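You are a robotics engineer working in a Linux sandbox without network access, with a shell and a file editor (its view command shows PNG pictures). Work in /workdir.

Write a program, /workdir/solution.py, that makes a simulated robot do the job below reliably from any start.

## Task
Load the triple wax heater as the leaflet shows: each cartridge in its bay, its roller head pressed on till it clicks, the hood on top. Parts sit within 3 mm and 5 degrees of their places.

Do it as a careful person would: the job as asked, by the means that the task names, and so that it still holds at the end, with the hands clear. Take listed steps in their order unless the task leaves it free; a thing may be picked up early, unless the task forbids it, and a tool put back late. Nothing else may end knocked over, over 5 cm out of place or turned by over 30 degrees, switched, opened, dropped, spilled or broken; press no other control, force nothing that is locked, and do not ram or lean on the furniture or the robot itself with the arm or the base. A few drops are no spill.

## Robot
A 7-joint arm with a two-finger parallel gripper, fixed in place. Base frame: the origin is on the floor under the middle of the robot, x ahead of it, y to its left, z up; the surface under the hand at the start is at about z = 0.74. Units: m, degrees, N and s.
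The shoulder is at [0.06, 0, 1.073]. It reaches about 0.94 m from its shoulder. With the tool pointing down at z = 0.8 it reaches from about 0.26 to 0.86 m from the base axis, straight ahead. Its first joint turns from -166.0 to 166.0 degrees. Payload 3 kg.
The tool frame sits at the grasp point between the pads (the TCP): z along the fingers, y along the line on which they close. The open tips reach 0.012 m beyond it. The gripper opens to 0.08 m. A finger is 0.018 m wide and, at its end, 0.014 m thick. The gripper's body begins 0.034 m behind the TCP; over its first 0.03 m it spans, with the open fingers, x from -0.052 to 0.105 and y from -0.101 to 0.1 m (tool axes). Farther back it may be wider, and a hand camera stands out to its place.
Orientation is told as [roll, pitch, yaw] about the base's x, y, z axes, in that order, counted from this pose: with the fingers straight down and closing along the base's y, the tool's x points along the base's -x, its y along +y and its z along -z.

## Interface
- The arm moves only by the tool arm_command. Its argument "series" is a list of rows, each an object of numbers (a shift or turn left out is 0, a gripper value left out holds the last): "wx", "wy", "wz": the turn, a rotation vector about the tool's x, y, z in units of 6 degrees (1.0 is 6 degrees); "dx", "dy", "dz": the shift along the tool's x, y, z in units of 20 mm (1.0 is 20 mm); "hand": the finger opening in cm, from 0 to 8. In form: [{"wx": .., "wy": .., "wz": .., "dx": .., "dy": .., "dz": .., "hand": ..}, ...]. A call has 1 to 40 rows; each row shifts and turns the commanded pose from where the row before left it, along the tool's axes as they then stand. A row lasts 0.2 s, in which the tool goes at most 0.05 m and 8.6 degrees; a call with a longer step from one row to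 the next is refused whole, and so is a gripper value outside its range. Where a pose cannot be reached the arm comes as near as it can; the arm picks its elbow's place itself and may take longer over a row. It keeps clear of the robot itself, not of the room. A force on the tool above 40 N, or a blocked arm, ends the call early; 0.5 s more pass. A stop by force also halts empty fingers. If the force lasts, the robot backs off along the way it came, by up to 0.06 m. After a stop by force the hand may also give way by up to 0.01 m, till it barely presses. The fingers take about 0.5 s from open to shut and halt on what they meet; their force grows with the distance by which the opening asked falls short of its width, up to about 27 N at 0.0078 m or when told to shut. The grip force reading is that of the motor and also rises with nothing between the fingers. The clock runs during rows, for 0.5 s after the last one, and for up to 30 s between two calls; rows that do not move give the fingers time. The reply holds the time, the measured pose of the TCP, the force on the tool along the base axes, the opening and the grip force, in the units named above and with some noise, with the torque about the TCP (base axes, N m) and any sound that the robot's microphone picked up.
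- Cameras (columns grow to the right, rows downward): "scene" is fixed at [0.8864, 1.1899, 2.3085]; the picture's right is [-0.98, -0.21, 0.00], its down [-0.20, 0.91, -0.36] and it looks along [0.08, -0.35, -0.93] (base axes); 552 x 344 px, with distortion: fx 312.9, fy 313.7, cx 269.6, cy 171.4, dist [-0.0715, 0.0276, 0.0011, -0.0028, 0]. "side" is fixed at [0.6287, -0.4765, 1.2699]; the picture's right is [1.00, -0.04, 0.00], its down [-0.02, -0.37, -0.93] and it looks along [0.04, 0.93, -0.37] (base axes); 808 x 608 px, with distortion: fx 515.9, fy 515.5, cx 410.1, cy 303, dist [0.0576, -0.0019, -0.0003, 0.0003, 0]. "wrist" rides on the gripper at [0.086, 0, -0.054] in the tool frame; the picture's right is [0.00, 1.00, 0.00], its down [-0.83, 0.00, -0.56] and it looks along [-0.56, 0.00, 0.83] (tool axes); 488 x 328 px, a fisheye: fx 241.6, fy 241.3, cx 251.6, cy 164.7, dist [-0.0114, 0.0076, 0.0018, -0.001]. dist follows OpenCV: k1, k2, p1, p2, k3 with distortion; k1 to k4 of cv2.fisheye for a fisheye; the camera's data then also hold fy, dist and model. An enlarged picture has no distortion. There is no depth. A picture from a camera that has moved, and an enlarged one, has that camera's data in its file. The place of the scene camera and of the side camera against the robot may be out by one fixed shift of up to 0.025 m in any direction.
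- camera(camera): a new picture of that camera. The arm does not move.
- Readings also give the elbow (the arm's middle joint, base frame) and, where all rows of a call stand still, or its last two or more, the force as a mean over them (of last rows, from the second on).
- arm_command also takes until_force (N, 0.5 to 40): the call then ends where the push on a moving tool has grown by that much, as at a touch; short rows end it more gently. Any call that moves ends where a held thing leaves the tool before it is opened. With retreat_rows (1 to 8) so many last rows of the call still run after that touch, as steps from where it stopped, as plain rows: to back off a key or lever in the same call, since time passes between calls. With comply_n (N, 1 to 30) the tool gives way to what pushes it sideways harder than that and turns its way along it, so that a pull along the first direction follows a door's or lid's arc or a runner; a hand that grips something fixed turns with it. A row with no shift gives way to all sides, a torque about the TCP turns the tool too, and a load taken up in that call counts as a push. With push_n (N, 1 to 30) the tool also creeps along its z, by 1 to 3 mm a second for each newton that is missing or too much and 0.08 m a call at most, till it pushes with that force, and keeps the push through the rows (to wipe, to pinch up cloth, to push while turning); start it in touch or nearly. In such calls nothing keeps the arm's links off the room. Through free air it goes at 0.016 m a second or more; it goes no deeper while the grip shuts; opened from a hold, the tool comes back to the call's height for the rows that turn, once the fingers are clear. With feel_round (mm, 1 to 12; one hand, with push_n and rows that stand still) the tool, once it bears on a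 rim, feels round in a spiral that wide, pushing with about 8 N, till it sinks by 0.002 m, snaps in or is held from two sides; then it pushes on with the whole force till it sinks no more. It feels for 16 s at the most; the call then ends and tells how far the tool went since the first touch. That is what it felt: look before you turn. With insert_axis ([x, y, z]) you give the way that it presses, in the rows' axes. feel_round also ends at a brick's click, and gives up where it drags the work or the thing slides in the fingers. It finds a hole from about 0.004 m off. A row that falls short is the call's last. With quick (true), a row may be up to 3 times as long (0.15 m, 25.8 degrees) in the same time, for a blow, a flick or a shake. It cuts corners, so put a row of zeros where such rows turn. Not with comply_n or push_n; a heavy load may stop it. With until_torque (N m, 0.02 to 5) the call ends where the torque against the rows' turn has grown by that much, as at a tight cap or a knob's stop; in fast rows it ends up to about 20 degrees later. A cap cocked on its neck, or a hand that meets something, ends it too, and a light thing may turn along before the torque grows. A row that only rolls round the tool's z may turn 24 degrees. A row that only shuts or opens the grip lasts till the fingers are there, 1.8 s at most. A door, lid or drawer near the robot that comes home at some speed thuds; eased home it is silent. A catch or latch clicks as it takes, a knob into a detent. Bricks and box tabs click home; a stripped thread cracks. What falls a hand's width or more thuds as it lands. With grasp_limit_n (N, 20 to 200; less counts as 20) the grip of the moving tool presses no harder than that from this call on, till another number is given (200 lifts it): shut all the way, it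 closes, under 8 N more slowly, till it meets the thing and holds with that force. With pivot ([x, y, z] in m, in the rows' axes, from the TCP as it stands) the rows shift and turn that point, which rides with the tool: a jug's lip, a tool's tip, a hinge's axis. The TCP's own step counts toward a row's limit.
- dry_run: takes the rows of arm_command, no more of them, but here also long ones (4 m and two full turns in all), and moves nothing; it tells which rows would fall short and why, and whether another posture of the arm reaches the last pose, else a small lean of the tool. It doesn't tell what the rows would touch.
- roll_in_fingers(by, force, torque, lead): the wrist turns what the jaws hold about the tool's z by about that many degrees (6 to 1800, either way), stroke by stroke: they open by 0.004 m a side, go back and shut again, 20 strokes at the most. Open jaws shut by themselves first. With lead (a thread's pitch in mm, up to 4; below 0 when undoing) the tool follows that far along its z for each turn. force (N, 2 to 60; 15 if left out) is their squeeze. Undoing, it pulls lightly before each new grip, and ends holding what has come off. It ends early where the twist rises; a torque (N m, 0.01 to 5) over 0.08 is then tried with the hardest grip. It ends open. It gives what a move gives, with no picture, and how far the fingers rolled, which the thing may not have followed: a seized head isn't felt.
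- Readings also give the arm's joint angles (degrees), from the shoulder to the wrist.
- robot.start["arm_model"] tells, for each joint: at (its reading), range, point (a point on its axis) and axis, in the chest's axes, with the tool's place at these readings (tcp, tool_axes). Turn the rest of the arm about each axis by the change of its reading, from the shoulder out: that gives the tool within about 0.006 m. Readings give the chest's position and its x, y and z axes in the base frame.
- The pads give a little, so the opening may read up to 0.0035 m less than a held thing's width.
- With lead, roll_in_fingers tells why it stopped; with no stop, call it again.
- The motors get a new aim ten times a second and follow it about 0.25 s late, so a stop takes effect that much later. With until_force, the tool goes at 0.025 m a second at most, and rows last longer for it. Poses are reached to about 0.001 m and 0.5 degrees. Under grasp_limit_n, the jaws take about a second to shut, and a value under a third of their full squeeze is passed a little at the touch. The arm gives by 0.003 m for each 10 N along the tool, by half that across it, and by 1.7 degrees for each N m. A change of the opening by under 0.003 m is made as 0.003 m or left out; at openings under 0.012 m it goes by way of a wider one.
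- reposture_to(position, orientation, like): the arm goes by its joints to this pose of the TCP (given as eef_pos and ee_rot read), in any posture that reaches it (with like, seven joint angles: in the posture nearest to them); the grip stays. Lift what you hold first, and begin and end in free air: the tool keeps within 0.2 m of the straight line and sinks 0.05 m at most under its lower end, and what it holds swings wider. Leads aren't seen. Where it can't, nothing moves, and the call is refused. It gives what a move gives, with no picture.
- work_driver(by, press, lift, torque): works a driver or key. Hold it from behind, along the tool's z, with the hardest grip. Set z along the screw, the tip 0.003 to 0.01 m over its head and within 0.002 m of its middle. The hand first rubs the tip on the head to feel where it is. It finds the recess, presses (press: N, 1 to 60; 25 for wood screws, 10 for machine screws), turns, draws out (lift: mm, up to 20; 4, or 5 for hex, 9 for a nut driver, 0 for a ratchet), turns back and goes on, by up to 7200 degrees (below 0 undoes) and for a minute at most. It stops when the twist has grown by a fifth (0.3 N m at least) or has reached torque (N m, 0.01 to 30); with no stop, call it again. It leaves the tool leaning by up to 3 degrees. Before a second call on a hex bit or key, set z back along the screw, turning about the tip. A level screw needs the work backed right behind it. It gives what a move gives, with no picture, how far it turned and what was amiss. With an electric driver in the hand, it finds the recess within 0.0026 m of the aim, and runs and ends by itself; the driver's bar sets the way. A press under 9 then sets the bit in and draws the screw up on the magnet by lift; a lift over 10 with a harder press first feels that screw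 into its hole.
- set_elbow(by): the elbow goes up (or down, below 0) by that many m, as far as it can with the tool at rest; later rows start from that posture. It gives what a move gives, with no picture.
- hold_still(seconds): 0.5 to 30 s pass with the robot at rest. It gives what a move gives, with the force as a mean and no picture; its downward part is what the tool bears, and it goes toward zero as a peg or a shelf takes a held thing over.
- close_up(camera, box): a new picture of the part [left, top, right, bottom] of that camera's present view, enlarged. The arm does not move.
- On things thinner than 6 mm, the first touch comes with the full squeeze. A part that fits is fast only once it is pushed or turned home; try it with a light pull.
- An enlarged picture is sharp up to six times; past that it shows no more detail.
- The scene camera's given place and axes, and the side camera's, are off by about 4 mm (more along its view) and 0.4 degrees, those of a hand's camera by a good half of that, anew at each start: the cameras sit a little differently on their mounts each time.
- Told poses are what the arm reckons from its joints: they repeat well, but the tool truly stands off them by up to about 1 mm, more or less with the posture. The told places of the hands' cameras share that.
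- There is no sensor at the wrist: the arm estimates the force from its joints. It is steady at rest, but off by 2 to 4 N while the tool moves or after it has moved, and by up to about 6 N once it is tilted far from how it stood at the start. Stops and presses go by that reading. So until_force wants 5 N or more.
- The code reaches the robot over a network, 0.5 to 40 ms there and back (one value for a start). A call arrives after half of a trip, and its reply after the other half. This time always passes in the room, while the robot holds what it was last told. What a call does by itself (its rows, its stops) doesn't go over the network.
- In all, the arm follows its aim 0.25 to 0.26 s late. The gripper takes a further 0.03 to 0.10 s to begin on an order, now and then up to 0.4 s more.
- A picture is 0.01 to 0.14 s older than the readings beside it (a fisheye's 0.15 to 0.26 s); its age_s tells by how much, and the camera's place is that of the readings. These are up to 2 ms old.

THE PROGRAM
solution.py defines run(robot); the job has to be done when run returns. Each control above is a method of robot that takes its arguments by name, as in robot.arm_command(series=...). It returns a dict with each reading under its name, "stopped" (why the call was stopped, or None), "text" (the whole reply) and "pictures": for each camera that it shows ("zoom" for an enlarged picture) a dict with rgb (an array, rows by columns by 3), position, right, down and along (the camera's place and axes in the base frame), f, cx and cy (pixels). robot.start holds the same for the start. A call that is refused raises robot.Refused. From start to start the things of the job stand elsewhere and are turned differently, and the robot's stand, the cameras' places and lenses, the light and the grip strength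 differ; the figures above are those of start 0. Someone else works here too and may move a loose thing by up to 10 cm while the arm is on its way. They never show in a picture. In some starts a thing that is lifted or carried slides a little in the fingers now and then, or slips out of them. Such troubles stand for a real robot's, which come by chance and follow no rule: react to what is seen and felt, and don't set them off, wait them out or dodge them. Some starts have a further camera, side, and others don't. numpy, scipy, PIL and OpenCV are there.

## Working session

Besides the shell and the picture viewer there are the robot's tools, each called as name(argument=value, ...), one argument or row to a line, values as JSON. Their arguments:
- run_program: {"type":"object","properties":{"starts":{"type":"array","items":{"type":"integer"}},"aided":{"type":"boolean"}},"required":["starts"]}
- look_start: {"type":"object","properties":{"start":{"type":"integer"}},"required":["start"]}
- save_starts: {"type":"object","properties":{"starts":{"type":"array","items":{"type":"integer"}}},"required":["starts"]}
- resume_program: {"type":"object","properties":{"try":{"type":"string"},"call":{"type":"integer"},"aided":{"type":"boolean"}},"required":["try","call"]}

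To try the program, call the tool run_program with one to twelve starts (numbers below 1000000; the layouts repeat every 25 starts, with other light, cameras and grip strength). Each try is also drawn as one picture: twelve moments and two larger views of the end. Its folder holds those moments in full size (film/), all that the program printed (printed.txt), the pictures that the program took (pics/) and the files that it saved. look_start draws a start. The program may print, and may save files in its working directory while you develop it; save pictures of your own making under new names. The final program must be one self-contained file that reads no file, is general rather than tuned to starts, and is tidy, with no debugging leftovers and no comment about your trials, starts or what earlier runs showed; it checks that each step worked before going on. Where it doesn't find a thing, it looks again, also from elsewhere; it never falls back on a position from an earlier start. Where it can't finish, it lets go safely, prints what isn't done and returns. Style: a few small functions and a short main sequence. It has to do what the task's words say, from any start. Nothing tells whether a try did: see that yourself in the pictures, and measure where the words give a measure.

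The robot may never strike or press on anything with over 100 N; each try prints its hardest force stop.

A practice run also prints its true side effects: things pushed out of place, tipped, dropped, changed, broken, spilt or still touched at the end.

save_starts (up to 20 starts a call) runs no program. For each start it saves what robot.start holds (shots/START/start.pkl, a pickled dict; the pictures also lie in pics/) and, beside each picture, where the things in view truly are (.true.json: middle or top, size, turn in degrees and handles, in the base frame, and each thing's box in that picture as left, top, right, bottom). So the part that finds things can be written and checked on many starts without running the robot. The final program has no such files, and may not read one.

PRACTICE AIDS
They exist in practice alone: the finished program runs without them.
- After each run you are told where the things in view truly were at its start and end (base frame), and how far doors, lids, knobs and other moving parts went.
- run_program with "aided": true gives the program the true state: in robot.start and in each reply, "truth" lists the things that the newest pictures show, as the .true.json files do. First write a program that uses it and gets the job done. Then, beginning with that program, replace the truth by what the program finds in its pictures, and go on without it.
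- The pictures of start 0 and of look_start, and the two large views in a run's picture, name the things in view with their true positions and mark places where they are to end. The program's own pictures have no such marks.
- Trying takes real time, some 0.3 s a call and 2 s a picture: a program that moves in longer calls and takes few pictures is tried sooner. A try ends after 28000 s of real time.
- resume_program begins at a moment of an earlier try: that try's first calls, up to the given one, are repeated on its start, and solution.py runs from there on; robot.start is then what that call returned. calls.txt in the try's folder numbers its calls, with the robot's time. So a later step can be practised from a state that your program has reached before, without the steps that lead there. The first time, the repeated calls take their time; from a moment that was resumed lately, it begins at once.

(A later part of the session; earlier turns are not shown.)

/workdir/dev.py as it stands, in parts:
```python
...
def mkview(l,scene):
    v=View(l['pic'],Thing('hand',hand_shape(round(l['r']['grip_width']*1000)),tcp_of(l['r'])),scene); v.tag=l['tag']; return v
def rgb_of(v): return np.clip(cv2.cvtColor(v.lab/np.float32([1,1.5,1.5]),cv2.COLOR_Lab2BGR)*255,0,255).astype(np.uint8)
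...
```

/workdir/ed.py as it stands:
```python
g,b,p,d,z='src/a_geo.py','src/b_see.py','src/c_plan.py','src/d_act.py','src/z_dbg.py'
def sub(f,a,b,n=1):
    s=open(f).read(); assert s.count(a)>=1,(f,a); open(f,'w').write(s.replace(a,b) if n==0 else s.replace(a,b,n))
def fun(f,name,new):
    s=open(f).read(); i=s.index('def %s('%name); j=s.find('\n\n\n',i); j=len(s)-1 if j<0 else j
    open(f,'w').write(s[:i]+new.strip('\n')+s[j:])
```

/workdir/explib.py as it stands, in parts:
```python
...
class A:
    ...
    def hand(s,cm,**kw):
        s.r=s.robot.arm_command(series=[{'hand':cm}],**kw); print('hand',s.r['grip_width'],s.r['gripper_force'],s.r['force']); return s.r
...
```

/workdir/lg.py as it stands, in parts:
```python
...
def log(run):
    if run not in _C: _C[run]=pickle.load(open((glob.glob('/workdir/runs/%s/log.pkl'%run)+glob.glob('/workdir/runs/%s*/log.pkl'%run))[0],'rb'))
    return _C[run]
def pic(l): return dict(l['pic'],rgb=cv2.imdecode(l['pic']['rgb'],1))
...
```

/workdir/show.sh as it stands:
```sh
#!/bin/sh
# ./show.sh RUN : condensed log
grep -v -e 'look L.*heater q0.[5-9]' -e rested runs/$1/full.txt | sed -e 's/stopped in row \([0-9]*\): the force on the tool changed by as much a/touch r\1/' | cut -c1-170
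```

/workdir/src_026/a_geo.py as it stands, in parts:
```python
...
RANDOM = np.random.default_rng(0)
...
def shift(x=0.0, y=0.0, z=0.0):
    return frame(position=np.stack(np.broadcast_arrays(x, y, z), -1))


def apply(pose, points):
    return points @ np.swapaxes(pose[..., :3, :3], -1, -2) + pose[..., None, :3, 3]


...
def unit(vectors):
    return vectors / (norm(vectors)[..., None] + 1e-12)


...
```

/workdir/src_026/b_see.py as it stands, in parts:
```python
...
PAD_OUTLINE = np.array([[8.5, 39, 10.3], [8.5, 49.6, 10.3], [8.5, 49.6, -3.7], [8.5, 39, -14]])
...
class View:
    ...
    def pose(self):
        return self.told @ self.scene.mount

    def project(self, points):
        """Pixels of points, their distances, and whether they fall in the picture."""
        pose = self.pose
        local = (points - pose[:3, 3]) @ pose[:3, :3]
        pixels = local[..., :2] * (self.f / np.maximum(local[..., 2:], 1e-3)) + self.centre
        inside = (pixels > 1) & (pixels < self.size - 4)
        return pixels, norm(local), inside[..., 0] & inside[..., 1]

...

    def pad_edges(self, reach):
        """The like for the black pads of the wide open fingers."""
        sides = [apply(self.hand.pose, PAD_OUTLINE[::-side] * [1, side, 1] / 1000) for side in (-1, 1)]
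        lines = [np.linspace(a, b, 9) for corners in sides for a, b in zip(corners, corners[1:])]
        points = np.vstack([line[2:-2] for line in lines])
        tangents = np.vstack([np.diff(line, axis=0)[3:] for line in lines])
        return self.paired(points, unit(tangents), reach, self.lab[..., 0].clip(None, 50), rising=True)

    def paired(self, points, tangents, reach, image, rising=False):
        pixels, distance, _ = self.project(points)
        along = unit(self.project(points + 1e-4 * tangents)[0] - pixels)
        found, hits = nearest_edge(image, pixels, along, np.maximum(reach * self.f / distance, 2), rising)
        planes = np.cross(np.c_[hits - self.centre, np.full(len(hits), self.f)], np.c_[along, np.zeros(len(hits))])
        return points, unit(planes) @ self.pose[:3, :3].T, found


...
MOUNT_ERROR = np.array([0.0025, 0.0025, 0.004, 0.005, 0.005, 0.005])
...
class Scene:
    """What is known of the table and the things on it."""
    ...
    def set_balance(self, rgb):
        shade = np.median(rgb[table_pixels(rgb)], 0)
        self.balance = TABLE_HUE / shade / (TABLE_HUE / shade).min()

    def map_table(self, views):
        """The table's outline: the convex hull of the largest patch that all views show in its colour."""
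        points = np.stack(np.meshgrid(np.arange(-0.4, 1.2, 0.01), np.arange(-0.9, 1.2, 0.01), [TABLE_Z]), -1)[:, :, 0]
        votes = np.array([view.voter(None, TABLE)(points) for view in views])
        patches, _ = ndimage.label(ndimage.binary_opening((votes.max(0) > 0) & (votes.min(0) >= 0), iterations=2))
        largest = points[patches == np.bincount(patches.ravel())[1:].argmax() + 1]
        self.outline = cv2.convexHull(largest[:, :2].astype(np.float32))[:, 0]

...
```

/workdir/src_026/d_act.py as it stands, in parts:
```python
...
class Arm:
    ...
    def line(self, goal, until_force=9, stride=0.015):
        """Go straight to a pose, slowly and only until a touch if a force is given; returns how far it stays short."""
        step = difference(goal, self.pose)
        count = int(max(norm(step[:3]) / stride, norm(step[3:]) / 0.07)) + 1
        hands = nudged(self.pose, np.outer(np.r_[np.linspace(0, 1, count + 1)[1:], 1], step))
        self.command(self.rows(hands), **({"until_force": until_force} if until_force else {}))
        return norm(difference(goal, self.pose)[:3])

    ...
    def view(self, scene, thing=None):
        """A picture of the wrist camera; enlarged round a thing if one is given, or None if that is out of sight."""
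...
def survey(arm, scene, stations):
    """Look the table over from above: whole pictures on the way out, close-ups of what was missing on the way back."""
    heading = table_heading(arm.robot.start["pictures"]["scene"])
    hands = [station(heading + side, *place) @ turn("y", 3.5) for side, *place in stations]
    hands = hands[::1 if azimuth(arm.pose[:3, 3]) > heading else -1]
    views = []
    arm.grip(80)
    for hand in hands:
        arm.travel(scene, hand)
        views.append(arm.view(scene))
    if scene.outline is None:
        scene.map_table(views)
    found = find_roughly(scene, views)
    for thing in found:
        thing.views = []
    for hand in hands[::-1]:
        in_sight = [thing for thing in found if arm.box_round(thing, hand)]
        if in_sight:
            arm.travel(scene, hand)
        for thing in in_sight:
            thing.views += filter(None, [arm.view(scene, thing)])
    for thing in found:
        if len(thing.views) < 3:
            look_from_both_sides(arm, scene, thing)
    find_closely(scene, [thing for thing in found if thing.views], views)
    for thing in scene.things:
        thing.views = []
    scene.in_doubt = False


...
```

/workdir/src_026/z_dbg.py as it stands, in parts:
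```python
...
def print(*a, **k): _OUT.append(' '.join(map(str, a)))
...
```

```bash
cd /workdir; ./show.sh 026_start125 | head -120; cat lg.py; cat t24.py
```

```text
[ 102] survey #71 mount [ 2.2 -4.5  0.8 -0.9 -0.5  0.1]
         heater [0.412 0.417 0.787] t0 q0.67 0.61 err(-1.7 0.7 1.9 y-0.2 t0.1)
         leaflet [0.642 0.625 0.872] t0 q0.77 0.36 
         roller board [0.669 0.28  0.745] t0 q0.85 0.58 err(1.5 0.8 1.2 y-0.1 t0.1)
         cartridge board [0.274 0.661 0.753] t0 q0.84 0.69 err(2.3 -0.3 0.9 y0.0 t0.0)
         honey cartridge [0.271 0.662 0.811] t1 q0.72 0.46 err(-0.7 1.5 7.0 y0.2 t0.9)
         rose cartridge [0.191 0.577 0.758] t90 q0.65 0.52 err(-0.3 0.2 6.3 y0.1 t0.2)
         aloe cartridge [0.089 0.798 0.758] t90 q0.30 0.53 err(-1.0 0.9 6.0 y0.2 t-0.3)
         hood [0.789 0.28  0.8  ] t6 q0.46 0.48 err(0.4 1.9 2.9 y-0.5 t1.3)
         medium head [0.589 0.346 0.767] t111 q0.75 0.64 err(-1.1 -0.0 6.8 y0.4 t0.7)
         narrow head [0.535 0.28  0.763] t103 q0.74 0.57 err(-1.6 -0.6 5.8 y-0.0 t-0.3)
         wide head [0.639 0.166 0.756] t103 q0.59 0.50 err(-0.4 -0.1 4.7 y-1.2 t-7.2)
[ 120]    look L36 #76 honey cartridge q0.81 0.89 d9.4mm 0.9deg err(-0.2 -4.9 0.0 y0.4 t0.0)
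[ 120] TAKE #76 honey cartridge t0 c0.8 w25/45 l0>0 SEAT q [ 61.  36.  14.  90. -11.  56. -57.]
[ 129]    holds 25 42.6
[ 132]    look L38 #85 honey cartridge q0.78 0.93 d4.6mm 1.9deg err(1.4 -6.1 2.8 y0.6 t0.9)
[ 135]    look L40 #88 honey cartridge q0.78 0.92 d0.6mm 0.0deg err(1.3 -6.2 3.0 y-0.4 t0.1)
[ 136]   #90 [] stopped in row 33: the force on the tool changed by as much  [-3.8, -3.2, 0.1]
[ 144]    push -> 3.1
[ 144]    let go #90 off [0.1 0.6 3. ] [0.6 0.2 0.5] [-3.8, -3.2, 0.1]
[ 147]    seat L42 honey cartridge False q0.76 0.79 dz 2.9 click False
[ 160]   #100 [] stopped in row 3: the force on the tool passed its limit at  [-2.2, -1.3, 6.6]
[ 161]    PRESS -> -0.3
[ 161] SEATED honey cartridge
[ 168]    look L44 #105 rose cartridge q0.88 0.80 d3.4mm 3.0deg err(1.8 -2.4 7.3 y-0.1 t-0.8)
Looking again: the rose cartridge is not as expected.
[ 213] survey #132 mount [ 2.2 -4.5  0.8 -0.9 -0.5  0.1]
         heater [0.413 0.415 0.806] t0 q0.63 0.60 err(-0.5 -1.1 1.7 y-0.2 t0.1)
         leaflet [0.641 0.626 0.872] t0 q0.77 0.38 err(4.5 5.6 -0.5 y0.1 t0.0)
         roller board [0.669 0.28  0.745] t0 q0.84 0.58 err(1.4 0.6 1.3 y-0.1 t0.1)
         cartridge board [0.274 0.661 0.753] t0 q0.86 0.62 err(1.9 0.2 1.1 y-0.0 t0.0)
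         rose cartridge [0.191 0.577 0.759] t91 q0.64 0.60 err(-0.4 0.1 6.6 y0.3 t1.0)
         aloe cartridge [0.09  0.797 0.755] t90 q0.36 0.78 err(0.1 0.7 2.6 y0.2 t-0.1)
         hood [0.789 0.277 0.802] t5 q0.52 0.78 err(-0.4 -0.8 4.5 y-0.1 t0.5)
         medium head [0.589 0.346 0.766] t110 q0.75 0.70 err(-0.3 -0.4 6.1 y-1.1 t-0.1)
         narrow head [0.536 0.28  0.761] t103 q0.72 0.68 err(-0.9 -1.1 4.1 y0.9 t0.0)
         wide head [0.639 0.165 0.757] t108 q0.54 0.56 err(-0.8 -1.7 6.3 y-2.1 t-1.9)
[ 220]    look L54 #137 rose cartridge q0.90 0.91 d4.2mm 3.6deg err(2.6 -2.7 7.5 y0.3 t-1.2)
[ 220] TAKE #137 rose cartridge t89 c9.2 w56/76 l47>42 t0 [0.16 0.58] q [ 76.  24.   9. 128. -96.  40. -42.]
[ 230]    holds 56 41.9
[ 237]    look L56 #146 rose cartridge q0.75 0.87 d3.8mm 0.5deg err(6.7 -2.6 -0.8 y-1.7 t-0.9)
[ 241]    let go #149 off [ 0.4 -0.1  0.1] [ 0.  -0.  -0.2] [-0.8, 0.6, -2.2]
[ 246] elbow [37.9, 37.5, 37.2, 101.7, 16.2, 68.6, -125.2] -> [43.0, 35.5, 31.1, 101.4, 20.4, 69.7, -127.9] None
[ 254]    look L58 #157 rose cartridge q0.79 0.83 d9.2mm 1.7deg err(-3.2 -3.7 0.3 y0.6 t0.2)
[ 254] TAKE #157 rose cartridge t0 c1.1 w25/45 l3>3 SEAT q [ 70.  21.  10. 117.  -6.  46. -15.]
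[ 262]    holds 25 41.9
[ 270]    look L60 #166 rose cartridge q0.83 0.89 d4.9mm 2.0deg err(-2.3 5.3 4.2 y0.0 t0.3)
Looking again: the heater is not as expected.
[ 276]   #170 [] touch r6 [-0.3, 0.0, 0.1]
[ 279]    let go #170
[ 314] survey #201 mount [ 2.2 -4.5  0.8 -0.9 -0.5  0.1]
         heater [0.412 0.417 0.806] t0 q0.64 0.63 err(-1.5 0.9 1.8 y-0.4 t0.1)
         leaflet [0.64  0.626 0.872] t0 q0.77 0.35 err(4.1 5.5 -0.5 y0.1 t0.0)
         roller board [0.669 0.28  0.745] t0 q0.84 0.60 err(1.3 0.6 1.3 y-0.3 t0.1)
         cartridge board [0.274 0.662 0.753] t0 q0.87 0.66 err(1.5 0.5 1.0 y0.1 t0.0)
         rose cartridge [0.523 0.496 0.803] t1 q0.80 0.62 err(-2.1 -0.8 8.2 y-0.2 t1.1)
         aloe cartridge [0.089 0.797 0.755] t90 q0.37 0.79 err(-0.2 0.7 3.0 y0.0 t0.1)
         hood [0.789 0.277 0.802] t5 q0.53 0.75 err(-0.4 -0.9 4.4 y-0.3 t0.4)
         medium head [0.59  0.346 0.765] t112 q0.75 0.71 err(-0.1 -0.0 5.4 y-1.2 t1.7)
         narrow head [0.536 0.28  0.76 ] t103 q0.73 0.65 err(-1.3 -0.7 3.0 y0.8 t0.1)
         wide head [0.638 0.165 0.757] t109 q0.56 0.60 err(-1.0 -1.8 6.0 y-3.7 t-1.5)
[ 325]    look L74 #206 rose cartridge q0.77 0.93 d7.6mm 1.5deg err(-3.5 4.4 2.8 y-0.3 t0.7)
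[ 325] TAKE #206 rose cartridge t1 c1.0 w25/45 l4>3 SEAT q [55. 31. -8. 99.  2. 48. 67.]
[ 334]    holds 25 41.9
[ 344]    look L76 #216 rose cartridge q0.83 0.87 d4.3mm 0.2deg err(1.9 -7.7 3.2 y-0.3 t-0.8)
[ 347]    look L78 #219 rose cartridge q0.83 0.89 d0.6mm 0.1deg err(2.0 -7.3 3.3 y0.3 t-0.8)
[ 348]   #221 [] stopped in row 32: the force on the tool passed its limit at [-2.3, 0.3, -0.3]
[ 355]    push -> 3.2
[ 355]    let go #221 off [-1.5  0.9  3.2] [ 0.2 -0.3  0.6] [-2.3, 0.3, -0.3]
[ 358]    seat L80 rose cartridge False q0.78 0.92 dz 2.7 click False
[ 372]    PRESS -> -0.4
[ 372] SEATED rose cartridge
[ 379]    look L82 #236 aloe cartridge q0.88 0.81 d6.8mm 1.8deg err(-0.3 -6.0 1.9 y0.2 t0.5)
[ 379] TAKE #236 aloe cartridge t91 c24.9 w56/76 l6>6 t90 [0.08 0.62] q [ 87.  62.   2.  57.  -2.  54. -35.]
[ 388]    holds 56 41.9
[ 397]    look L84 #245 aloe cartridge q0.78 0.88 d4.5mm 0.3deg err(-5.7 4.7 2.8 y-0.3 t-0.2)
[ 400]   #248 [] touch r3 [0.9, 0.6, -0.9]
[ 401]    let go #248 off [0.5 4.1 0.1] [ 0.1 -0.1 -0.1] [0.9, 0.6, -0.9]
[ 407]    look L86 #254 aloe cartridge q0.58 0.68 d4.7mm 14.4deg err(-2.6 4.1 3.8 y0.4 t14.4)
Looking again: the aloe cartridge is not as expected.
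[ 424] elbow [45.4, 25.1, -46.0, 85.6, 14.7, 76.6, -98.8] -> [38.4, 22.5, -36.7, 85.8, 10.0, 75.9, -96.1] None
[ 445] survey #281 mount [ 2.2 -4.5  0.8 -0.9 -0.5  0.1]
         heater [0.414 0.415 0.806] t0 q0.65 0.61 err(0.1 -0.9 1.7 y-0.4 t0.1)
         leaflet [0.642 0.626 0.872] t0 q0.77 0.37 err(5.6 6.1 -0.6 y-0.1 t0.0)
         roller board [0.67  0.28  0.745] t0 q0.86 0.57 err(1.6 1.0 1.3 y-0.2 t0.1)
         cartridge board [0.274 0.661 0.753] t0 q0.87 0.65 err(2.2 0.5 0.9 y0.0 t0.0)
         aloe cartridge [0.139 0.605 0.757] t88 q0.48 0.54 err(-0.6 0.6 5.2 y0.1 t-1.8)
         hood [0.789 0.277 0.802] t6 q0.52 0.76 err(-0.3 -0.6 4.7 y-0.1 t0.7)
         medium head [0.59  0.346 0.766] t111 q0.77 0.69 err(0.1 -0.2 5.9 y-0.5 t1.2)
         narrow head [0.536 0.28  0.76 ] t102 q0.71 0.65 err(-1.1 -0.6 3.6 y0.7 t-0.5)
         wide head [0.638 0.165 0.757] t108 q0.52 0.57 err(-1.0 -1.7 6.7 y-3.4 t-1.8)
[ 452]    look L96 #286 aloe cartridge q0.83 0.93 d8.5mm 2.5deg err(4.8 -4.5 1.2 y-0.2 t0.6)
[ 452] TAKE #286 aloe cartridge t91 c10.0 w56/76 l22>69 t0 [0.12 0.58] q [  64.   33.   11.  110.   28.   44. -118.]
Looking again: the aloe cartridge does not come up as planned.
[ 482] elbow [46.5, 25.4, -47.6, 85.6, 15.1, 76.8, -99.3] -> [39.2, 22.7, -37.7, 85.7, 10.1, 76.1, -96.3] None
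[ 502] survey #318 mount [ 2.2 -4.5  0.8 -0.9 -0.5  0.1]
         heater [0.413 0.416 0.806] t0 q0.65 0.64 err(-0.8 0.0 2.0 y-0.1 t0.1)
         leaflet [0.641 0.626 0.872] t0 q0.78 0.38 err(5.1 6.2 -0.6 y-0.0 t0.0)
         roller board [0.67  0.28  0.745] t0 q0.76 0.56 err(1.6 1.0 1.4 y-0.1 t0.1)
         cartridge board [0.274 0.661 0.753] t0 q0.87 0.65 err(1.7 0.3 1.0 y0.0 t0.1)
         aloe cartridge [0.118 0.678 0.755] t90 q0.47 0.60 err(0.5 0.6 3.5 y0.5 t-0.1)
         hood [0.789 0.278 0.802] t6 q0.49 0.75 err(-0.1 -0.4 4.8 y-0.1 t0.9)
         medium head [0.59  0.346 0.766] t110 q0.70 0.66 err(-0.0 -0.3 6.1 y-0.9 t-0.1)
         narrow head [0.536 0.28  0.76 ] t103 q0.64 0.64 err(-1.1 -0.2 3.0 y1.3 t0.2)
         wide head [0.638 0.165 0.759] t106 q0.52 0.53 err(-1.0 -1.9 7.9 y-3.7 t-3.8)
[ 508]    look L106 #323 aloe cartridge q0.88 0.94 d7.4mm 1.2deg err(4.5 -5.1 1.1 y0.1 t0.6)
[ 508] TAKE #323 aloe cartridge t91 c10.7 w56/76 l22>69 t0 [0.12 0.62] q [  63.   42.   20.   98.   11.   42. -100.]
[ 518]    holds 56 42.1
[ 524]    look L108 #332 aloe cartridge q0.71 0.93 d5.3mm 0.3deg err(-0.2 -5.5 7.3 y0.9 t-0.6)
[ 525]   #334 [] touch r3 [2.1, 0.7, 1.4]
[ 527]   #335 [] touch r3 [1.9, 1.1, 2.4]
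[ 528]    let go #335 off [-0.2 -0.8  7.5] [-0.1  0.3 -0.3] [1.9, 1.1, 2.4]
[ 539]    look L110 #342 aloe cartridge q0.82 0.93 d3.4mm 1.4deg err(-1.9 -4.9 3.1 y-0.3 t0.5)
[ 539] TAKE #342 aloe cartridge t1 c1.0 w25/45 l3>3 SEAT q [ 92.  26.  -8. 108.   4.  49. -18.]
[ 548]    holds 25 42.2
[ 555]    look L112 #351 aloe cartridge q0.80 0.91 d3.8mm 1.4deg err(-2.3 6.4 4.0 y0.1 t0.2)
Looking again: the heater is not as expected.
[ 561]   #355 [] touch r6 [0.7, 0.8, -0.1]
[ 564]    let go #355
[ 584] elbow [44.7, 24.5, -45.0, 86.0, 13.8, 76.2, -98.5] -> [34.0, 21.2, -30.9, 86.1, 7.2, 75.4, -94.6] None
import os; os.environ['OMP_NUM_THREADS']=os.environ['OPENBLAS_NUM_THREADS']='1'
from dev import *
_C={}
def log(run):
    if run not in _C: _C[run]=pickle.load(open((glob.glob('/workdir/runs/%s/log.pkl'%run)+glob.glob('/workdir/runs/%s*/log.pkl'%run))[0],'rb'))
    return _C[run]
def pic(l): return dict(l['pic'],rgb=cv2.imdecode(l['pic']['rgb'],1))
def scene_at(l):
    sc=Scene(); sc.mount=l['mount']; sc.balance=l['balance']
    for t in list(sc.things):
        if t.name in l['poses']: t.pose=l['poses'][t.name]
        else: sc.mount_on_heater(t)
    return sc
def thing(sc,k): return next(t for t in sc.things if k in t.name)
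def views(run,idx,sc=None):
    L=log(run); sc=sc or scene_at(L[idx[-1]]); return sc,[mkview(dict(L[i],pic=pic(L[i])),sc) for i in idx]
def true_of(run,i,name):
    for l in log(run)[i::-1]:
        g=truth_of({t['name']:t for t in l['truth'] or []},name)
        if g: return g
def err(t,pose,g):
    c=pose@np.r_[0,0,g['size'][2]/2,1]; yaw=np.degrees(np.arctan2(pose[1,0],pose[0,0]))
    return np.round(np.r_[(c[:3]-g['centre'])*1e3,(yaw-g['yaw']+90)%180-90,tilt(pose)-g['tilt']],1)
def crop(im,v,t,pose,pad=1.25,size=400):
    P=v.project(apply(pose,t.shape.corners))[0]; c=(P.max(0)+P.min(0))/2; h=np.ptp(P,axis=0).max()/2*pad
    M=np.array([[size/2/h,0,size/2-c[0]*size/2/h],[0,size/2/h,size/2-c[1]*size/2/h]]); out=cv2.warpAffine(im,M,(size,size),flags=cv2.INTER_CUBIC); raw=out.copy()
    Q,N,ok=v.edges(t,pose,0.002)
    for u,o in zip(v.project(Q)[0]@M[:,:2].T+M[:,2],ok): cv2.circle(out,tuple(int(round(a*16)) for a in u),24,(0,200,255) if o else (0,0,255),-1,cv2.LINE_AA,4)
    return out
from lg import *
import dev
cv2.setNumThreads(1)
def one(run):
    L=log(run); sc=Scene(); sc.set_balance(pic(L[0])['rgb']); t0=time.process_time()
    n=next(i for i in range(4,len(L)) if L[i]['tag']!='close_up')
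    V=[mkview(dict(l,pic=pic(l)),sc) for l in L[:4]]; sc.map_table(V); found=find_roughly(sc,V); m0=sc.mount
    for t in found: t.views=[]
    for l in L[4:n]:
        v=mkview(dict(l,pic=pic(l)),sc); P={k:p for k,p in l['poses'].items() if p is not None}
        t=min((t for t in sc.things if t.name in P and t not in sc.fixtures),key=lambda t:norm(v.project(t.shape.centre(P[t.name]))[0]-v.size/2))
        if t in found: t.views.append(v)
    nv={t.name:len(t.views) for t in found}
    find_closely(sc,[t for t in found if t.views],V); out=[]; E=[]
    for t in sc.things:
        if t in sc.fixtures: continue
        if t.pose is None: out.append(t.name+' None'); continue
        e=err(t,t.pose,true_of(run,n-1,t.name)); E.append(norm(e[:3]))
        if norm(e[:3])>2.5 or abs(e[4])>4: out.append('%s(%d) %s'%(t.name,nv[t.name],e))
    f=lambda m:np.round(difference(m,np.eye(4))*np.repeat([1e3,57.3],3),1)
    print(run,f(m0),f(sc.mount),'was',f(L[-1]['mount']),'med %.1f'%np.median(E),'cpu %.0f'%(time.process_time()-t0),' | '.join(out),flush=True)
if __name__=='__main__':
    from multiprocessing import Pool
    R=sorted(os.path.basename(os.path.dirname(f)) for p in sys.argv[1].split(',') for f in glob.glob('/workdir/runs/%s*/log.pkl'%p))
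    with Pool(2,maxtasksperchild=1) as P: P.map(one,R,1)
```

```bash
cd /workdir && ls -la runs/026_start125; ls runs/0[12]*/log.pkl | wc -l; ls runs/0[12]*/log.pkl | cut -d/ -f2 | tr '\n' ' '; grep -h -m1 'mount' runs/0[12]*/full.txt | sed 's/.*mount//' | tr '\n' ' '; python3 t24.py 026_start125
cat > t37.py <<'E'
from lg import *
run=sys.argv[1]; L=log(run); T=[]
for i in range(4):
    sc=Scene(); sc.set_balance(pic(L[0])['rgb']); v=mkview(dict(L[i],pic=pic(L[i])),sc); im=rgb_of(v)
    sides=[apply(v.hand.pose, PAD_OUTLINE[::-side]*[1,side,1]/1000) for side in (-1,1)]; row=[]
    for S in sides:
        sc.mount=np.eye(4); c=v.project(S)[0].mean(0); k=6
        M=np.array([[k,0,180-k*c[0]],[0,k,180-k*c[1]]]); o=cv2.warpAffine(im,M,(360,360),flags=cv2.INTER_CUBIC)
        for m,col in ((np.eye(4),(0,255,0)),(L[-1]['mount'],(0,0,255))):
            sc.mount=m; cv2.polylines(o,[np.int32(v.project(S)[0]@M[:,:2].T+M[:,2])],False,col)
        row.append(o)
    T.append(np.hstack(row))
cv2.imwrite('v/a.png',np.vstack([np.hstack(T[:2]),np.hstack(T[2:])]))
E
python3 t37.py 026_start125
```

```text
total 66108
drwxr-xr-x   4 agent agent     4096 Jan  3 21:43 .
drwxr-xr-x 137 agent agent     4096 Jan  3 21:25 ..
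-rw-r--r--   1 agent agent    16905 Jan  1  1970 calls.txt
drwxr-xr-x   2 agent agent     4096 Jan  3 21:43 film
-rw-r--r--   1 agent agent  1559447 Jan  1  1970 film.png
-rw-r--r--   1 agent agent    22433 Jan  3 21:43 full.txt
-rw-r--r--   1 agent agent 65954744 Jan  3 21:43 log.pkl
drwxr-xr-x   2 agent agent    20480 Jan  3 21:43 pics
-rw-r--r--   1 agent agent      791 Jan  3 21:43 printed.txt
-rw-r--r--   1 agent agent    93502 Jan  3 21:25 solution.py
97
010_start0 010_start1 010_start10 010_start11 010_start2 010_start3 010_start4 010_start5 010_start6 010_start7 010_start8 010_start9 011_start12 011_start13 011_start14 011_start15 011_start16 011_start17 011_start18 011_start19 011_start20 011_start21 011_start22 011_start23 012_start24 013_start25 013_start26 013_start27 013_start28 013_start29 013_start31 013_start32 013_start33 013_start35 013_start39 013_start41 013_start46 015_start1 015_start2 015_start3 015_start4 016_start10 016_start13 016_start14 016_start6 016_start7 017_start13 017_start14 017_start21 018_start50 018_start58 018_start59 018_start61 019_start65 019_start68 019_start69 019_start72 020_start74 020_start75 020_start77 020_start78 020_start79 021_start80 021_start81 021_start82 021_start84 021_start86 021_start87 022_start85 022_start88 022_start89 022_start90 022_start91 022_start92 022_start93 023_start101 023_start94 023_start96 023_start98 023_start99 024_start104 024_start105 024_start107 024_start109 025_start111 025_start112 025_start113 025_start123 025_start124 026_start110 026_start116 026_start120 026_start125 026_start126 026_start127 026_start128 026_start129  [ 2.6  0.9  1.7 -0.3  0.1 -0.2]  [-0.3  1.3  0.8  0.2  0.1  0.2]  [-1.6 -2.6 -0.4 -0.3 -0.1  0.1]  [-2.7 -0.3  0.1 -0.  -0.   0.1]  [-0.5 -0.4 -1.3 -0.   0.2  0.1]  [-0.9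  1.   3.7 -0.3  0.1  0.1]  [-1.9  0.3  1.7 -0.1  0.1 -0.1]  [-1.2  0.3  0.8 -0.2 -0.1  0.1]  [-2.  -0.6 -2.8 -0.1  0.2  0.1]  [-1.6  1.6  0.1 -0.2 -0.1 -0.1]  [-0.2  0.3  2.3 -0.4  0.   0. ]  [-0.9  1.   3.7 -0.4  0.   0.1]  [-2.   0.3  1.6 -0.1  0.  -0.1]  [-1.9 -0.6 -2.8 -0.2  0.2  0.1]  [ 0.5  2.5 -1.4  0.  -0.1  0.1]  [-0.2 -1.6  2.4  0.   0.1 -0.2]  [-0.5 -2.6 -0.4 -0.2 -0.  -0. ]  [-0.3 -2.9 -0.1 -0.1 -0.1  0.1]  [-0.7 -2.   0.6 -0.2  0.1 -0. ]  [ 1.2  1.1 -1.3 -0.1 -0.1 -0. ]  [ 0.7 -1.8 -1.9 -0.2  0.2 -0.1]  [ 0.5 -1.8 -2.  -0.2  0.2 -0. ]  [-0.5  2.2 -0.2 -0.   0.  -0.1]  [-0.7  0.9  1.2 -0.1  0.1 -0.1]  [ 3.   1.7  3.   0.  -0.5  0.3]  [ 2.3 -1.1 -2.  -0.1 -0.1 -0.1]  [-0.4 -1.  -2.2 -0.   0.   0.1]  [-2.9  0.1 -1.9 -0.1  0.3  0.2]  [-1.9 -0.1 -4.4 -0.4  0.1  0.1]  [ 2.3 -1.  -2.1 -0.  -0.1 -0.1]  [-1.8 -0.1 -4.4 -0.3  0.   0.1]  [ 1.8 -1.5  3.5 -0.1 -0.1 -0.1]  [-1.6 -1.7 -2.8 -0.2  0.2  0.3]  [ 0.6 -0.2 -0.9 -0.1 -0.2  0.2]  [ 0.6 -1.1  0.5 -0.4 -0.   0. ]  [ 1.3  0.5  2.3 -0.2  0.   0.1]  [-0.1  0.2 -4.6 -0.1  0.1 -0.1]  [-0.6 -2.2 -0.6 -0.1 -0.1  0.2]  [-0.1  0.2 -4.6 -0.1  0.1 -0.1]  [-2.6  0.4 -1.2 -0.2  0.2 -0.3]  [ 1.5 -1.8 -1.7 -0.1  0.4 -0.2]  [ 1.6  0.7 -0.6  0.  -0.3  0. ]  [-1.4 -2.2  2.2 -0.1 -0.1 -0.2]  [-0.3 -2.3  1.5 -0.2 -0.2  0.1]  [-3.9  0.2 -2.8 -0.3  0.2 -0.3]  [ 1.5 -2.  -1.7 -0.2  0.5 -0.2]  [-1.5 -2.2  2.2 -0.1 -0.1 -0.2]  [-1.6  0.5 -1.6  0.2 -0.   0.2]  [-0.1 -0.2 -0.6 -0.1 -0.  -0.2]  [-0.2  1.2  0.3 -0.1  0.1  0.2]  [-1.7 -0.   2.1 -0.2  0.1  0.1]  [ 1.  -0.9  0.2 -0.  -0.1  0.2]  [ 1.9 -0.6  2.8 -0.1  0.   0. ]  [-1.3  2.3 -2.6  0.1 -0.  -0.1]  [-0.2 -3.2  0.4 -0.2  0.1  0.1]  [-2.5 -0.9  0.6 -0.1  0.  -0.3]  [ 0.8 -1.8  1.  -0.2 -0.1 -0.4]  [-2.1  2.2 -6.3 -0.3  0.  -0.2]  [-2.8 -2.4 -1.5 -0.1 -0.1  0.3]  [-2.1  0.9  3.9 -0.2 -0.1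  0. ]  [ 0.5 -1.9  2.3 -0.3  0.1 -0.3]  [ 0.5 -1.1 -0.7 -0.1 -0.1 -0. ]  [ 0.7  0.1  2.  -0.3 -0.3 -0.1]  [ 0.3  0.2  3.6  0.  -0.1  0.1]  [ 0.3  1.5 -4.2 -0.1  0.1  0.1]  [ 0.3  0.5  2.6 -0.1 -0.1  0.2]  [-0.4  0.3 -0.9 -0.   0.1 -0. ]  [-0.4 -0.5  1.2 -0.   0.1  0.2]  [-0.7 -2.   0.3  0.2  0.3 -0.2]  [-1.4  0.2 -1.3 -0.2  0.3 -0.1]  [-0.6 -2.1  0.3  0.1  0.2 -0.2]  [-1.1  3.2  3.1 -0.2  0.1  0.1]  [-1.8  0.4  1.1 -0.4  0.1  0.2]  [ 2.4 -1.6 -2.4 -0.2  0.2 -0.1]  [ 1.  -0.1 -2.6 -0.  -0.4 -0.3]  [-1.9  2.1 -3.2 -0.2 -0.1  0.1]  [-2.9 -0.3  2.  -0.1 -0.1  0. ]  [-1.5  0.3 -1.3 -0.1  0.3 -0.1]  [ 2.4 -1.7 -2.4 -0.3  0.2 -0.1]  [ 1.  -0.1 -2.6 -0.  -0.4 -0.2]  [ 2.2 -4.5  0.8 -0.9 -0.5  0.1]  [-2.3  2.  -1.   0.  -0.3  0.2]  [-0.9 -0.5 -1.2  0.1 -0.1  0.4]  [ 1.4  0.3  2.4  0.1 -0.1 -0.1]  [ 2.   1.8  1.9 -0.3  0.2  0.2] 026_start125 [ 1.4 -3.7  1.2 -0.8 -0.3  0.2] [ 2.2 -4.5  0.8 -0.9 -0.5  0.1] was [ 2.2 -4.5  0.8 -0.9 -0.5  0.1] med 6.0 cpu 20 heater(3) [-1.7  1.1  1.6 -0.2  0.1] | honey cartridge(4) [-0.7  1.4  6.9  0.1  0.9] | rose cartridge(4) [-0.3  0.2  6.4  0.1  0.1] | aloe cartridge(4) [-0.9  0.9  5.9  0.2 -0.3] | hood(4) [ 0.4  1.9  2.9 -0.5  1.4] | medium head(3) [-1.  -0.1  6.8  0.4  0.7] | narrow head(4) [-1.6 -0.7  5.8  0.1 -0.3] | wide head(4) [-0.4 -0.   4.7 -1.2 -7.1]
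```

View /workdir/v/a.png

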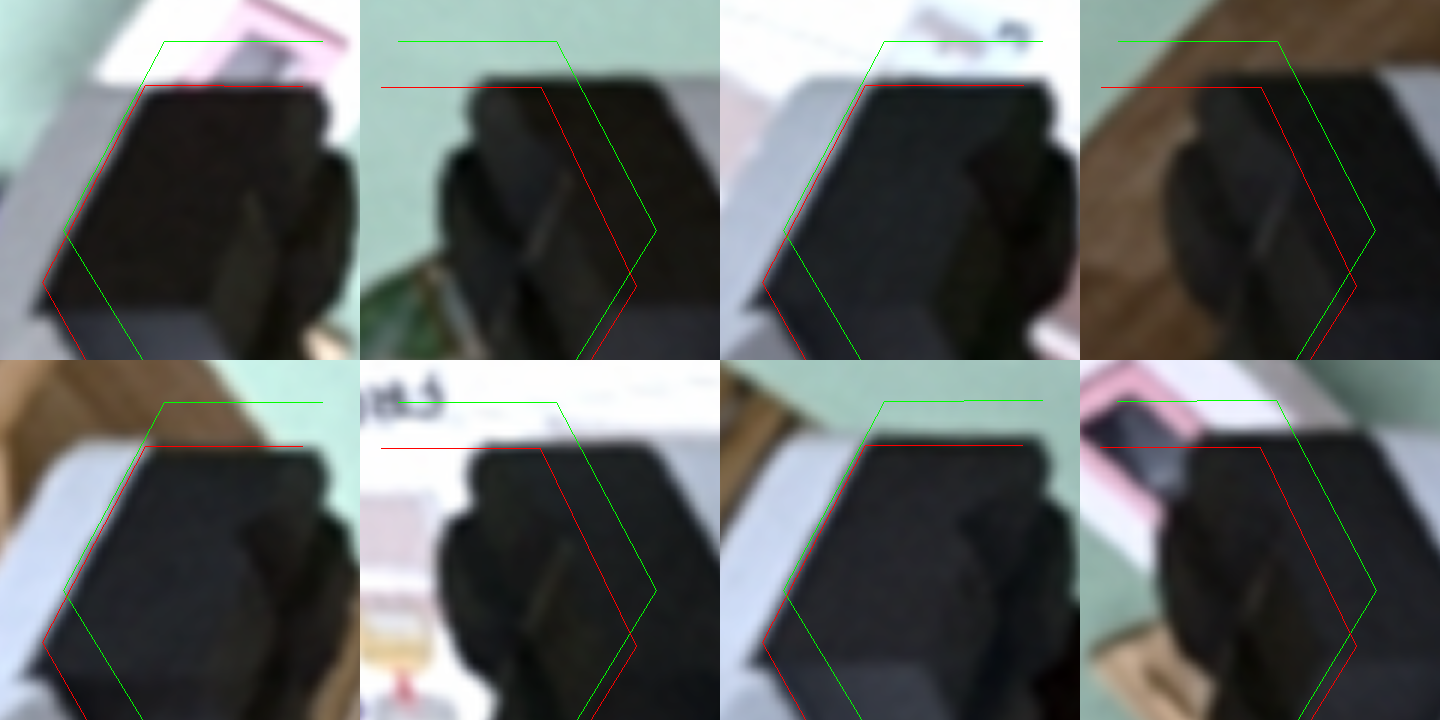

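```bash
cd /workdir && python3 - <<'E'
from ed import *
s=open(b).read(); i=s.index('    def pad_edges(self, reach):'); j=s.index('    def paired(')
s=s[:i]+'''    def pad_outline(self):
        """Points and directions on the edges of the black pads of the wide open fingers."""
        sides = [apply(self.hand.pose, PAD_OUTLINE[::-side] * [1, side, 1] / 1000) for side in (-1, 1)]
        lines = [np.linspace(a, b, 9) for corners in sides for a, b in zip(corners, corners[1:])]
        return np.vstack([line[2:-2] for line in lines]), np.vstack([unit(np.diff(line, axis=0)[3:]) for line in lines])

    def pad_edges(self, reach):
        return self.paired(*self.pad_outline(), reach, self.lab[..., 0].clip(None, 50), rising=True)

    def pad_contrast(self, shifts):
        """For each shift of the camera, how well the pads' outline then parts dark from light."""
        points, tangents = self.pad_outline()
        points = points - (shifts @ self.pose[:3, :3].T)[:, None]
        pixels, lightness = self.project(points)[0], self.lab[..., 0].clip(None, 50)
        across = unit(self.project(points + 1e-4 * tangents)[0] - pixels)[..., ::-1] * [-1, 1]
        return sum(side * cv2.remap(lightness, np.float32(pixels + side * across), None, cv2.INTER_LINEAR).sum(1)
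                   for side in (-1.5, 1.5))

'''+s[j:]
open(b,'w').write(s)
sub(b,'''    def map_table(self, views):''','''    def place_camera(self, views):
        """A first guess at the wrist camera's place on its mount, from the finger pads."""
        shifts = RANDOM.normal(0, 2 * MOUNT_ERROR[:3], (20000, 3))
        self.mount = shift(*shifts[sum(view.pad_contrast(shifts) for view in views).argmax()])

    def map_table(self, views):''')
sub(d,'''        scene.map_table(views)''','''        scene.place_camera(views)
        scene.map_table(views)''')
sub('t24.py',"sc.map_table(V);","sc.place_camera(V); mp=sc.mount; sc.map_table(V);")
sub('t24.py',"print(run,f(m0)","print(run,f(mp)[:3],f(m0)")
E
time python3 t24.py 026,025,024,023
```

```text
023_start94 [-2.3 -0.8  0.2] [-2.8 -1.   0.6 -0.1  0.2 -0.2] [-2.6 -0.8  0.6 -0.   0.  -0.2] was [-2.5 -0.9  0.6 -0.1  0.  -0.3] med 0.9 cpu 14 
023_start101 [-0.2 -3.   0.8] [-0.3 -3.3  0.5 -0.3  0.2  0.1] [-0.2 -3.1  0.4 -0.2  0.1  0.1] was [-0.2 -3.2  0.4 -0.2  0.1  0.1] med 1.3 cpu 17 
023_start96 [-1.4  2.9 -6.5] [-2.2  1.8 -6.2 -0.5  0.1 -0.2] [-2.1  2.2 -6.3 -0.3  0.  -0.2] was [-2.1  2.2 -6.3 -0.3  0.  -0.2] med 1.9 cpu 18 honey cartridge(3) [-0.2  3.3 -3.6  0.3  0.6]
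023_start98 [-2.5  1.2  3.7] [-2.4  0.8  4.  -0.2  0.   0. ] [-2.1  0.9  3.9 -0.2 -0.1  0. ] was [-2.1  0.9  3.9 -0.2 -0.1  0. ] med 1.6 cpu 15 
024_start104 [0.2 0.  3.8] [ 0.3 -0.   3.7 -0.1 -0.1  0.1] [ 0.4  0.2  3.6  0.  -0.1  0.1] was [ 0.3  0.2  3.6  0.  -0.1  0.1] med 1.2 cpu 15 
023_start99 [ 0.8 -1.3  1.9] [ 0.1 -2.1  2.4 -0.4  0.3 -0.3] [ 0.5 -1.9  2.3 -0.3  0.1 -0.3] was [ 0.5 -1.9  2.3 -0.3  0.1 -0.3] med 1.0 cpu 16 
024_start105 [ 0.3  1.7 -4.3] [ 0.2  1.4 -4.2 -0.1  0.2  0.1] [ 0.3  1.5 -4.2 -0.1  0.1  0.1] was [ 0.3  1.5 -4.2 -0.1  0.1  0.1] med 0.8 cpu 10 
024_start107 [-0.3  0.3 -0.8] [-0.7  0.  -0.8 -0.2  0.2 -0.1] [-0.4  0.3 -0.9 -0.   0.1 -0. ] was [-0.4  0.3 -0.9 -0.   0.1 -0. ] med 0.8 cpu 18 
024_start109 [-0.1 -0.5  1.4] [-0.8 -0.7  1.3 -0.2  0.3  0.1] [-0.5 -0.5  1.2 -0.1  0.1  0.2] was [-0.4 -0.5  1.2 -0.   0.1  0.2] med 1.1 cpu 17 
025_start111 [-0.3 -2.3  0.3] [-1.1 -2.3  0.3  0.   0.5 -0.2] [-0.5 -2.1  0.3  0.1  0.2 -0.2] was [-0.6 -2.1  0.3  0.1  0.2 -0.2] med 1.5 cpu 19 
025_start112 [-0.6  3.4  3. ] [-1.5  3.1  3.2 -0.3  0.3  0.1] [-1.1  3.2  3.1 -0.2  0.1  0.1] was [-1.1  3.2  3.1 -0.2  0.1  0.1] med 0.7 cpu 18 
025_start113 [-3.1  3.9  1.4] [-3.5  3.2  1.2 -0.2  0.3  0.3] [-3.2  3.3  1.2 -0.1  0.1  0.2] was [-1.8  0.4  1.1 -0.4  0.1  0.2] med 0.8 cpu 17 
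025_start123 [-2.2  2.5 -2.6] [-2.   2.  -3.2 -0.2 -0.   0.1] [-1.9  2.1 -3.2 -0.2 -0.1  0.1] was [-1.9  2.1 -3.2 -0.2 -0.1  0.1] med 2.0 cpu 15 hood(4) [-1.9  1.2 -1.4  0.1  0.5]
025_start124 [-2.8 -0.4  1.5] [-3.3 -0.3  2.  -0.1  0.2  0. ] [-2.9 -0.3  2.  -0.1 -0.1  0. ] was [-2.9 -0.3  2.  -0.1 -0.1  0. ] med 1.2 cpu 15 
026_start110 [-0.7  0.5 -1.5] [-2.   0.1 -1.2 -0.3  0.5 -0.1] [-1.5  0.3 -1.3 -0.1  0.3 -0.1] was [-1.5  0.3 -1.3 -0.1  0.3 -0.1] med 1.4 cpu 19 
026_start116 [ 2.6 -1.  -1.9] [ 2.  -1.9 -2.4 -0.4  0.4 -0.2] [ 2.4 -1.7 -2.4 -0.3  0.2 -0.1] was [ 2.4 -1.7 -2.4 -0.3  0.2 -0.1] med 0.8 cpu 18 
026_start120 [ 0.6 -0.5 -2.8] [ 0.5 -0.2 -2.6 -0.1 -0.1 -0.3] [ 1.1 -0.1 -2.6 -0.  -0.4 -0.2] was [ 1.  -0.1 -2.6 -0.  -0.4 -0.2] med 1.1 cpu 18 
026_start125 [-2.7 -0.8  6. ] [-2.4 -1.2  6.8 -0.5  0.   0.3] [-2.3 -0.9  6.7 -0.2 -0.1  0.2] was [ 2.2 -4.5  0.8 -0.9 -0.5  0.1] med 0.8 cpu 20 
026_start126 [-2.7  1.9 -1.1] [-2.6  1.8 -0.8 -0.1 -0.1  0.2] [-2.3  2.  -0.9  0.  -0.3  0.2] was [-2.3  2.  -1.   0.  -0.3  0.2] med 1.3 cpu 17 
026_start127 [-1.4 -0.4 -1.7] [-0.7 -0.2 -1.3  0.3 -0.1  0.4] [-0.9 -0.4 -1.2  0.1 -0.1  0.4] was [-0.9 -0.5 -1.2  0.1 -0.1  0.4] med 1.2 cpu 15 
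026_start128 [ 1.3 -0.1  2.3] [ 1.3  0.2  2.4  0.  -0.  -0.2] [ 1.4  0.3  2.4  0.1 -0.1 -0.1] was [ 1.4  0.3  2.4  0.1 -0.1 -0.1] med 0.9 cpu 11 
026_start129 [2.4 2.4 1.9] [ 1.7  1.6  1.9 -0.4  0.4  0.1] [ 2.   1.8  1.9 -0.3  0.2  0.2] was [ 2.   1.8  1.9 -0.3  0.2  0.2] med 1.0 cpu 17 
real	3m8.454s
user	5m50.052s
sys	0m8.008s
```

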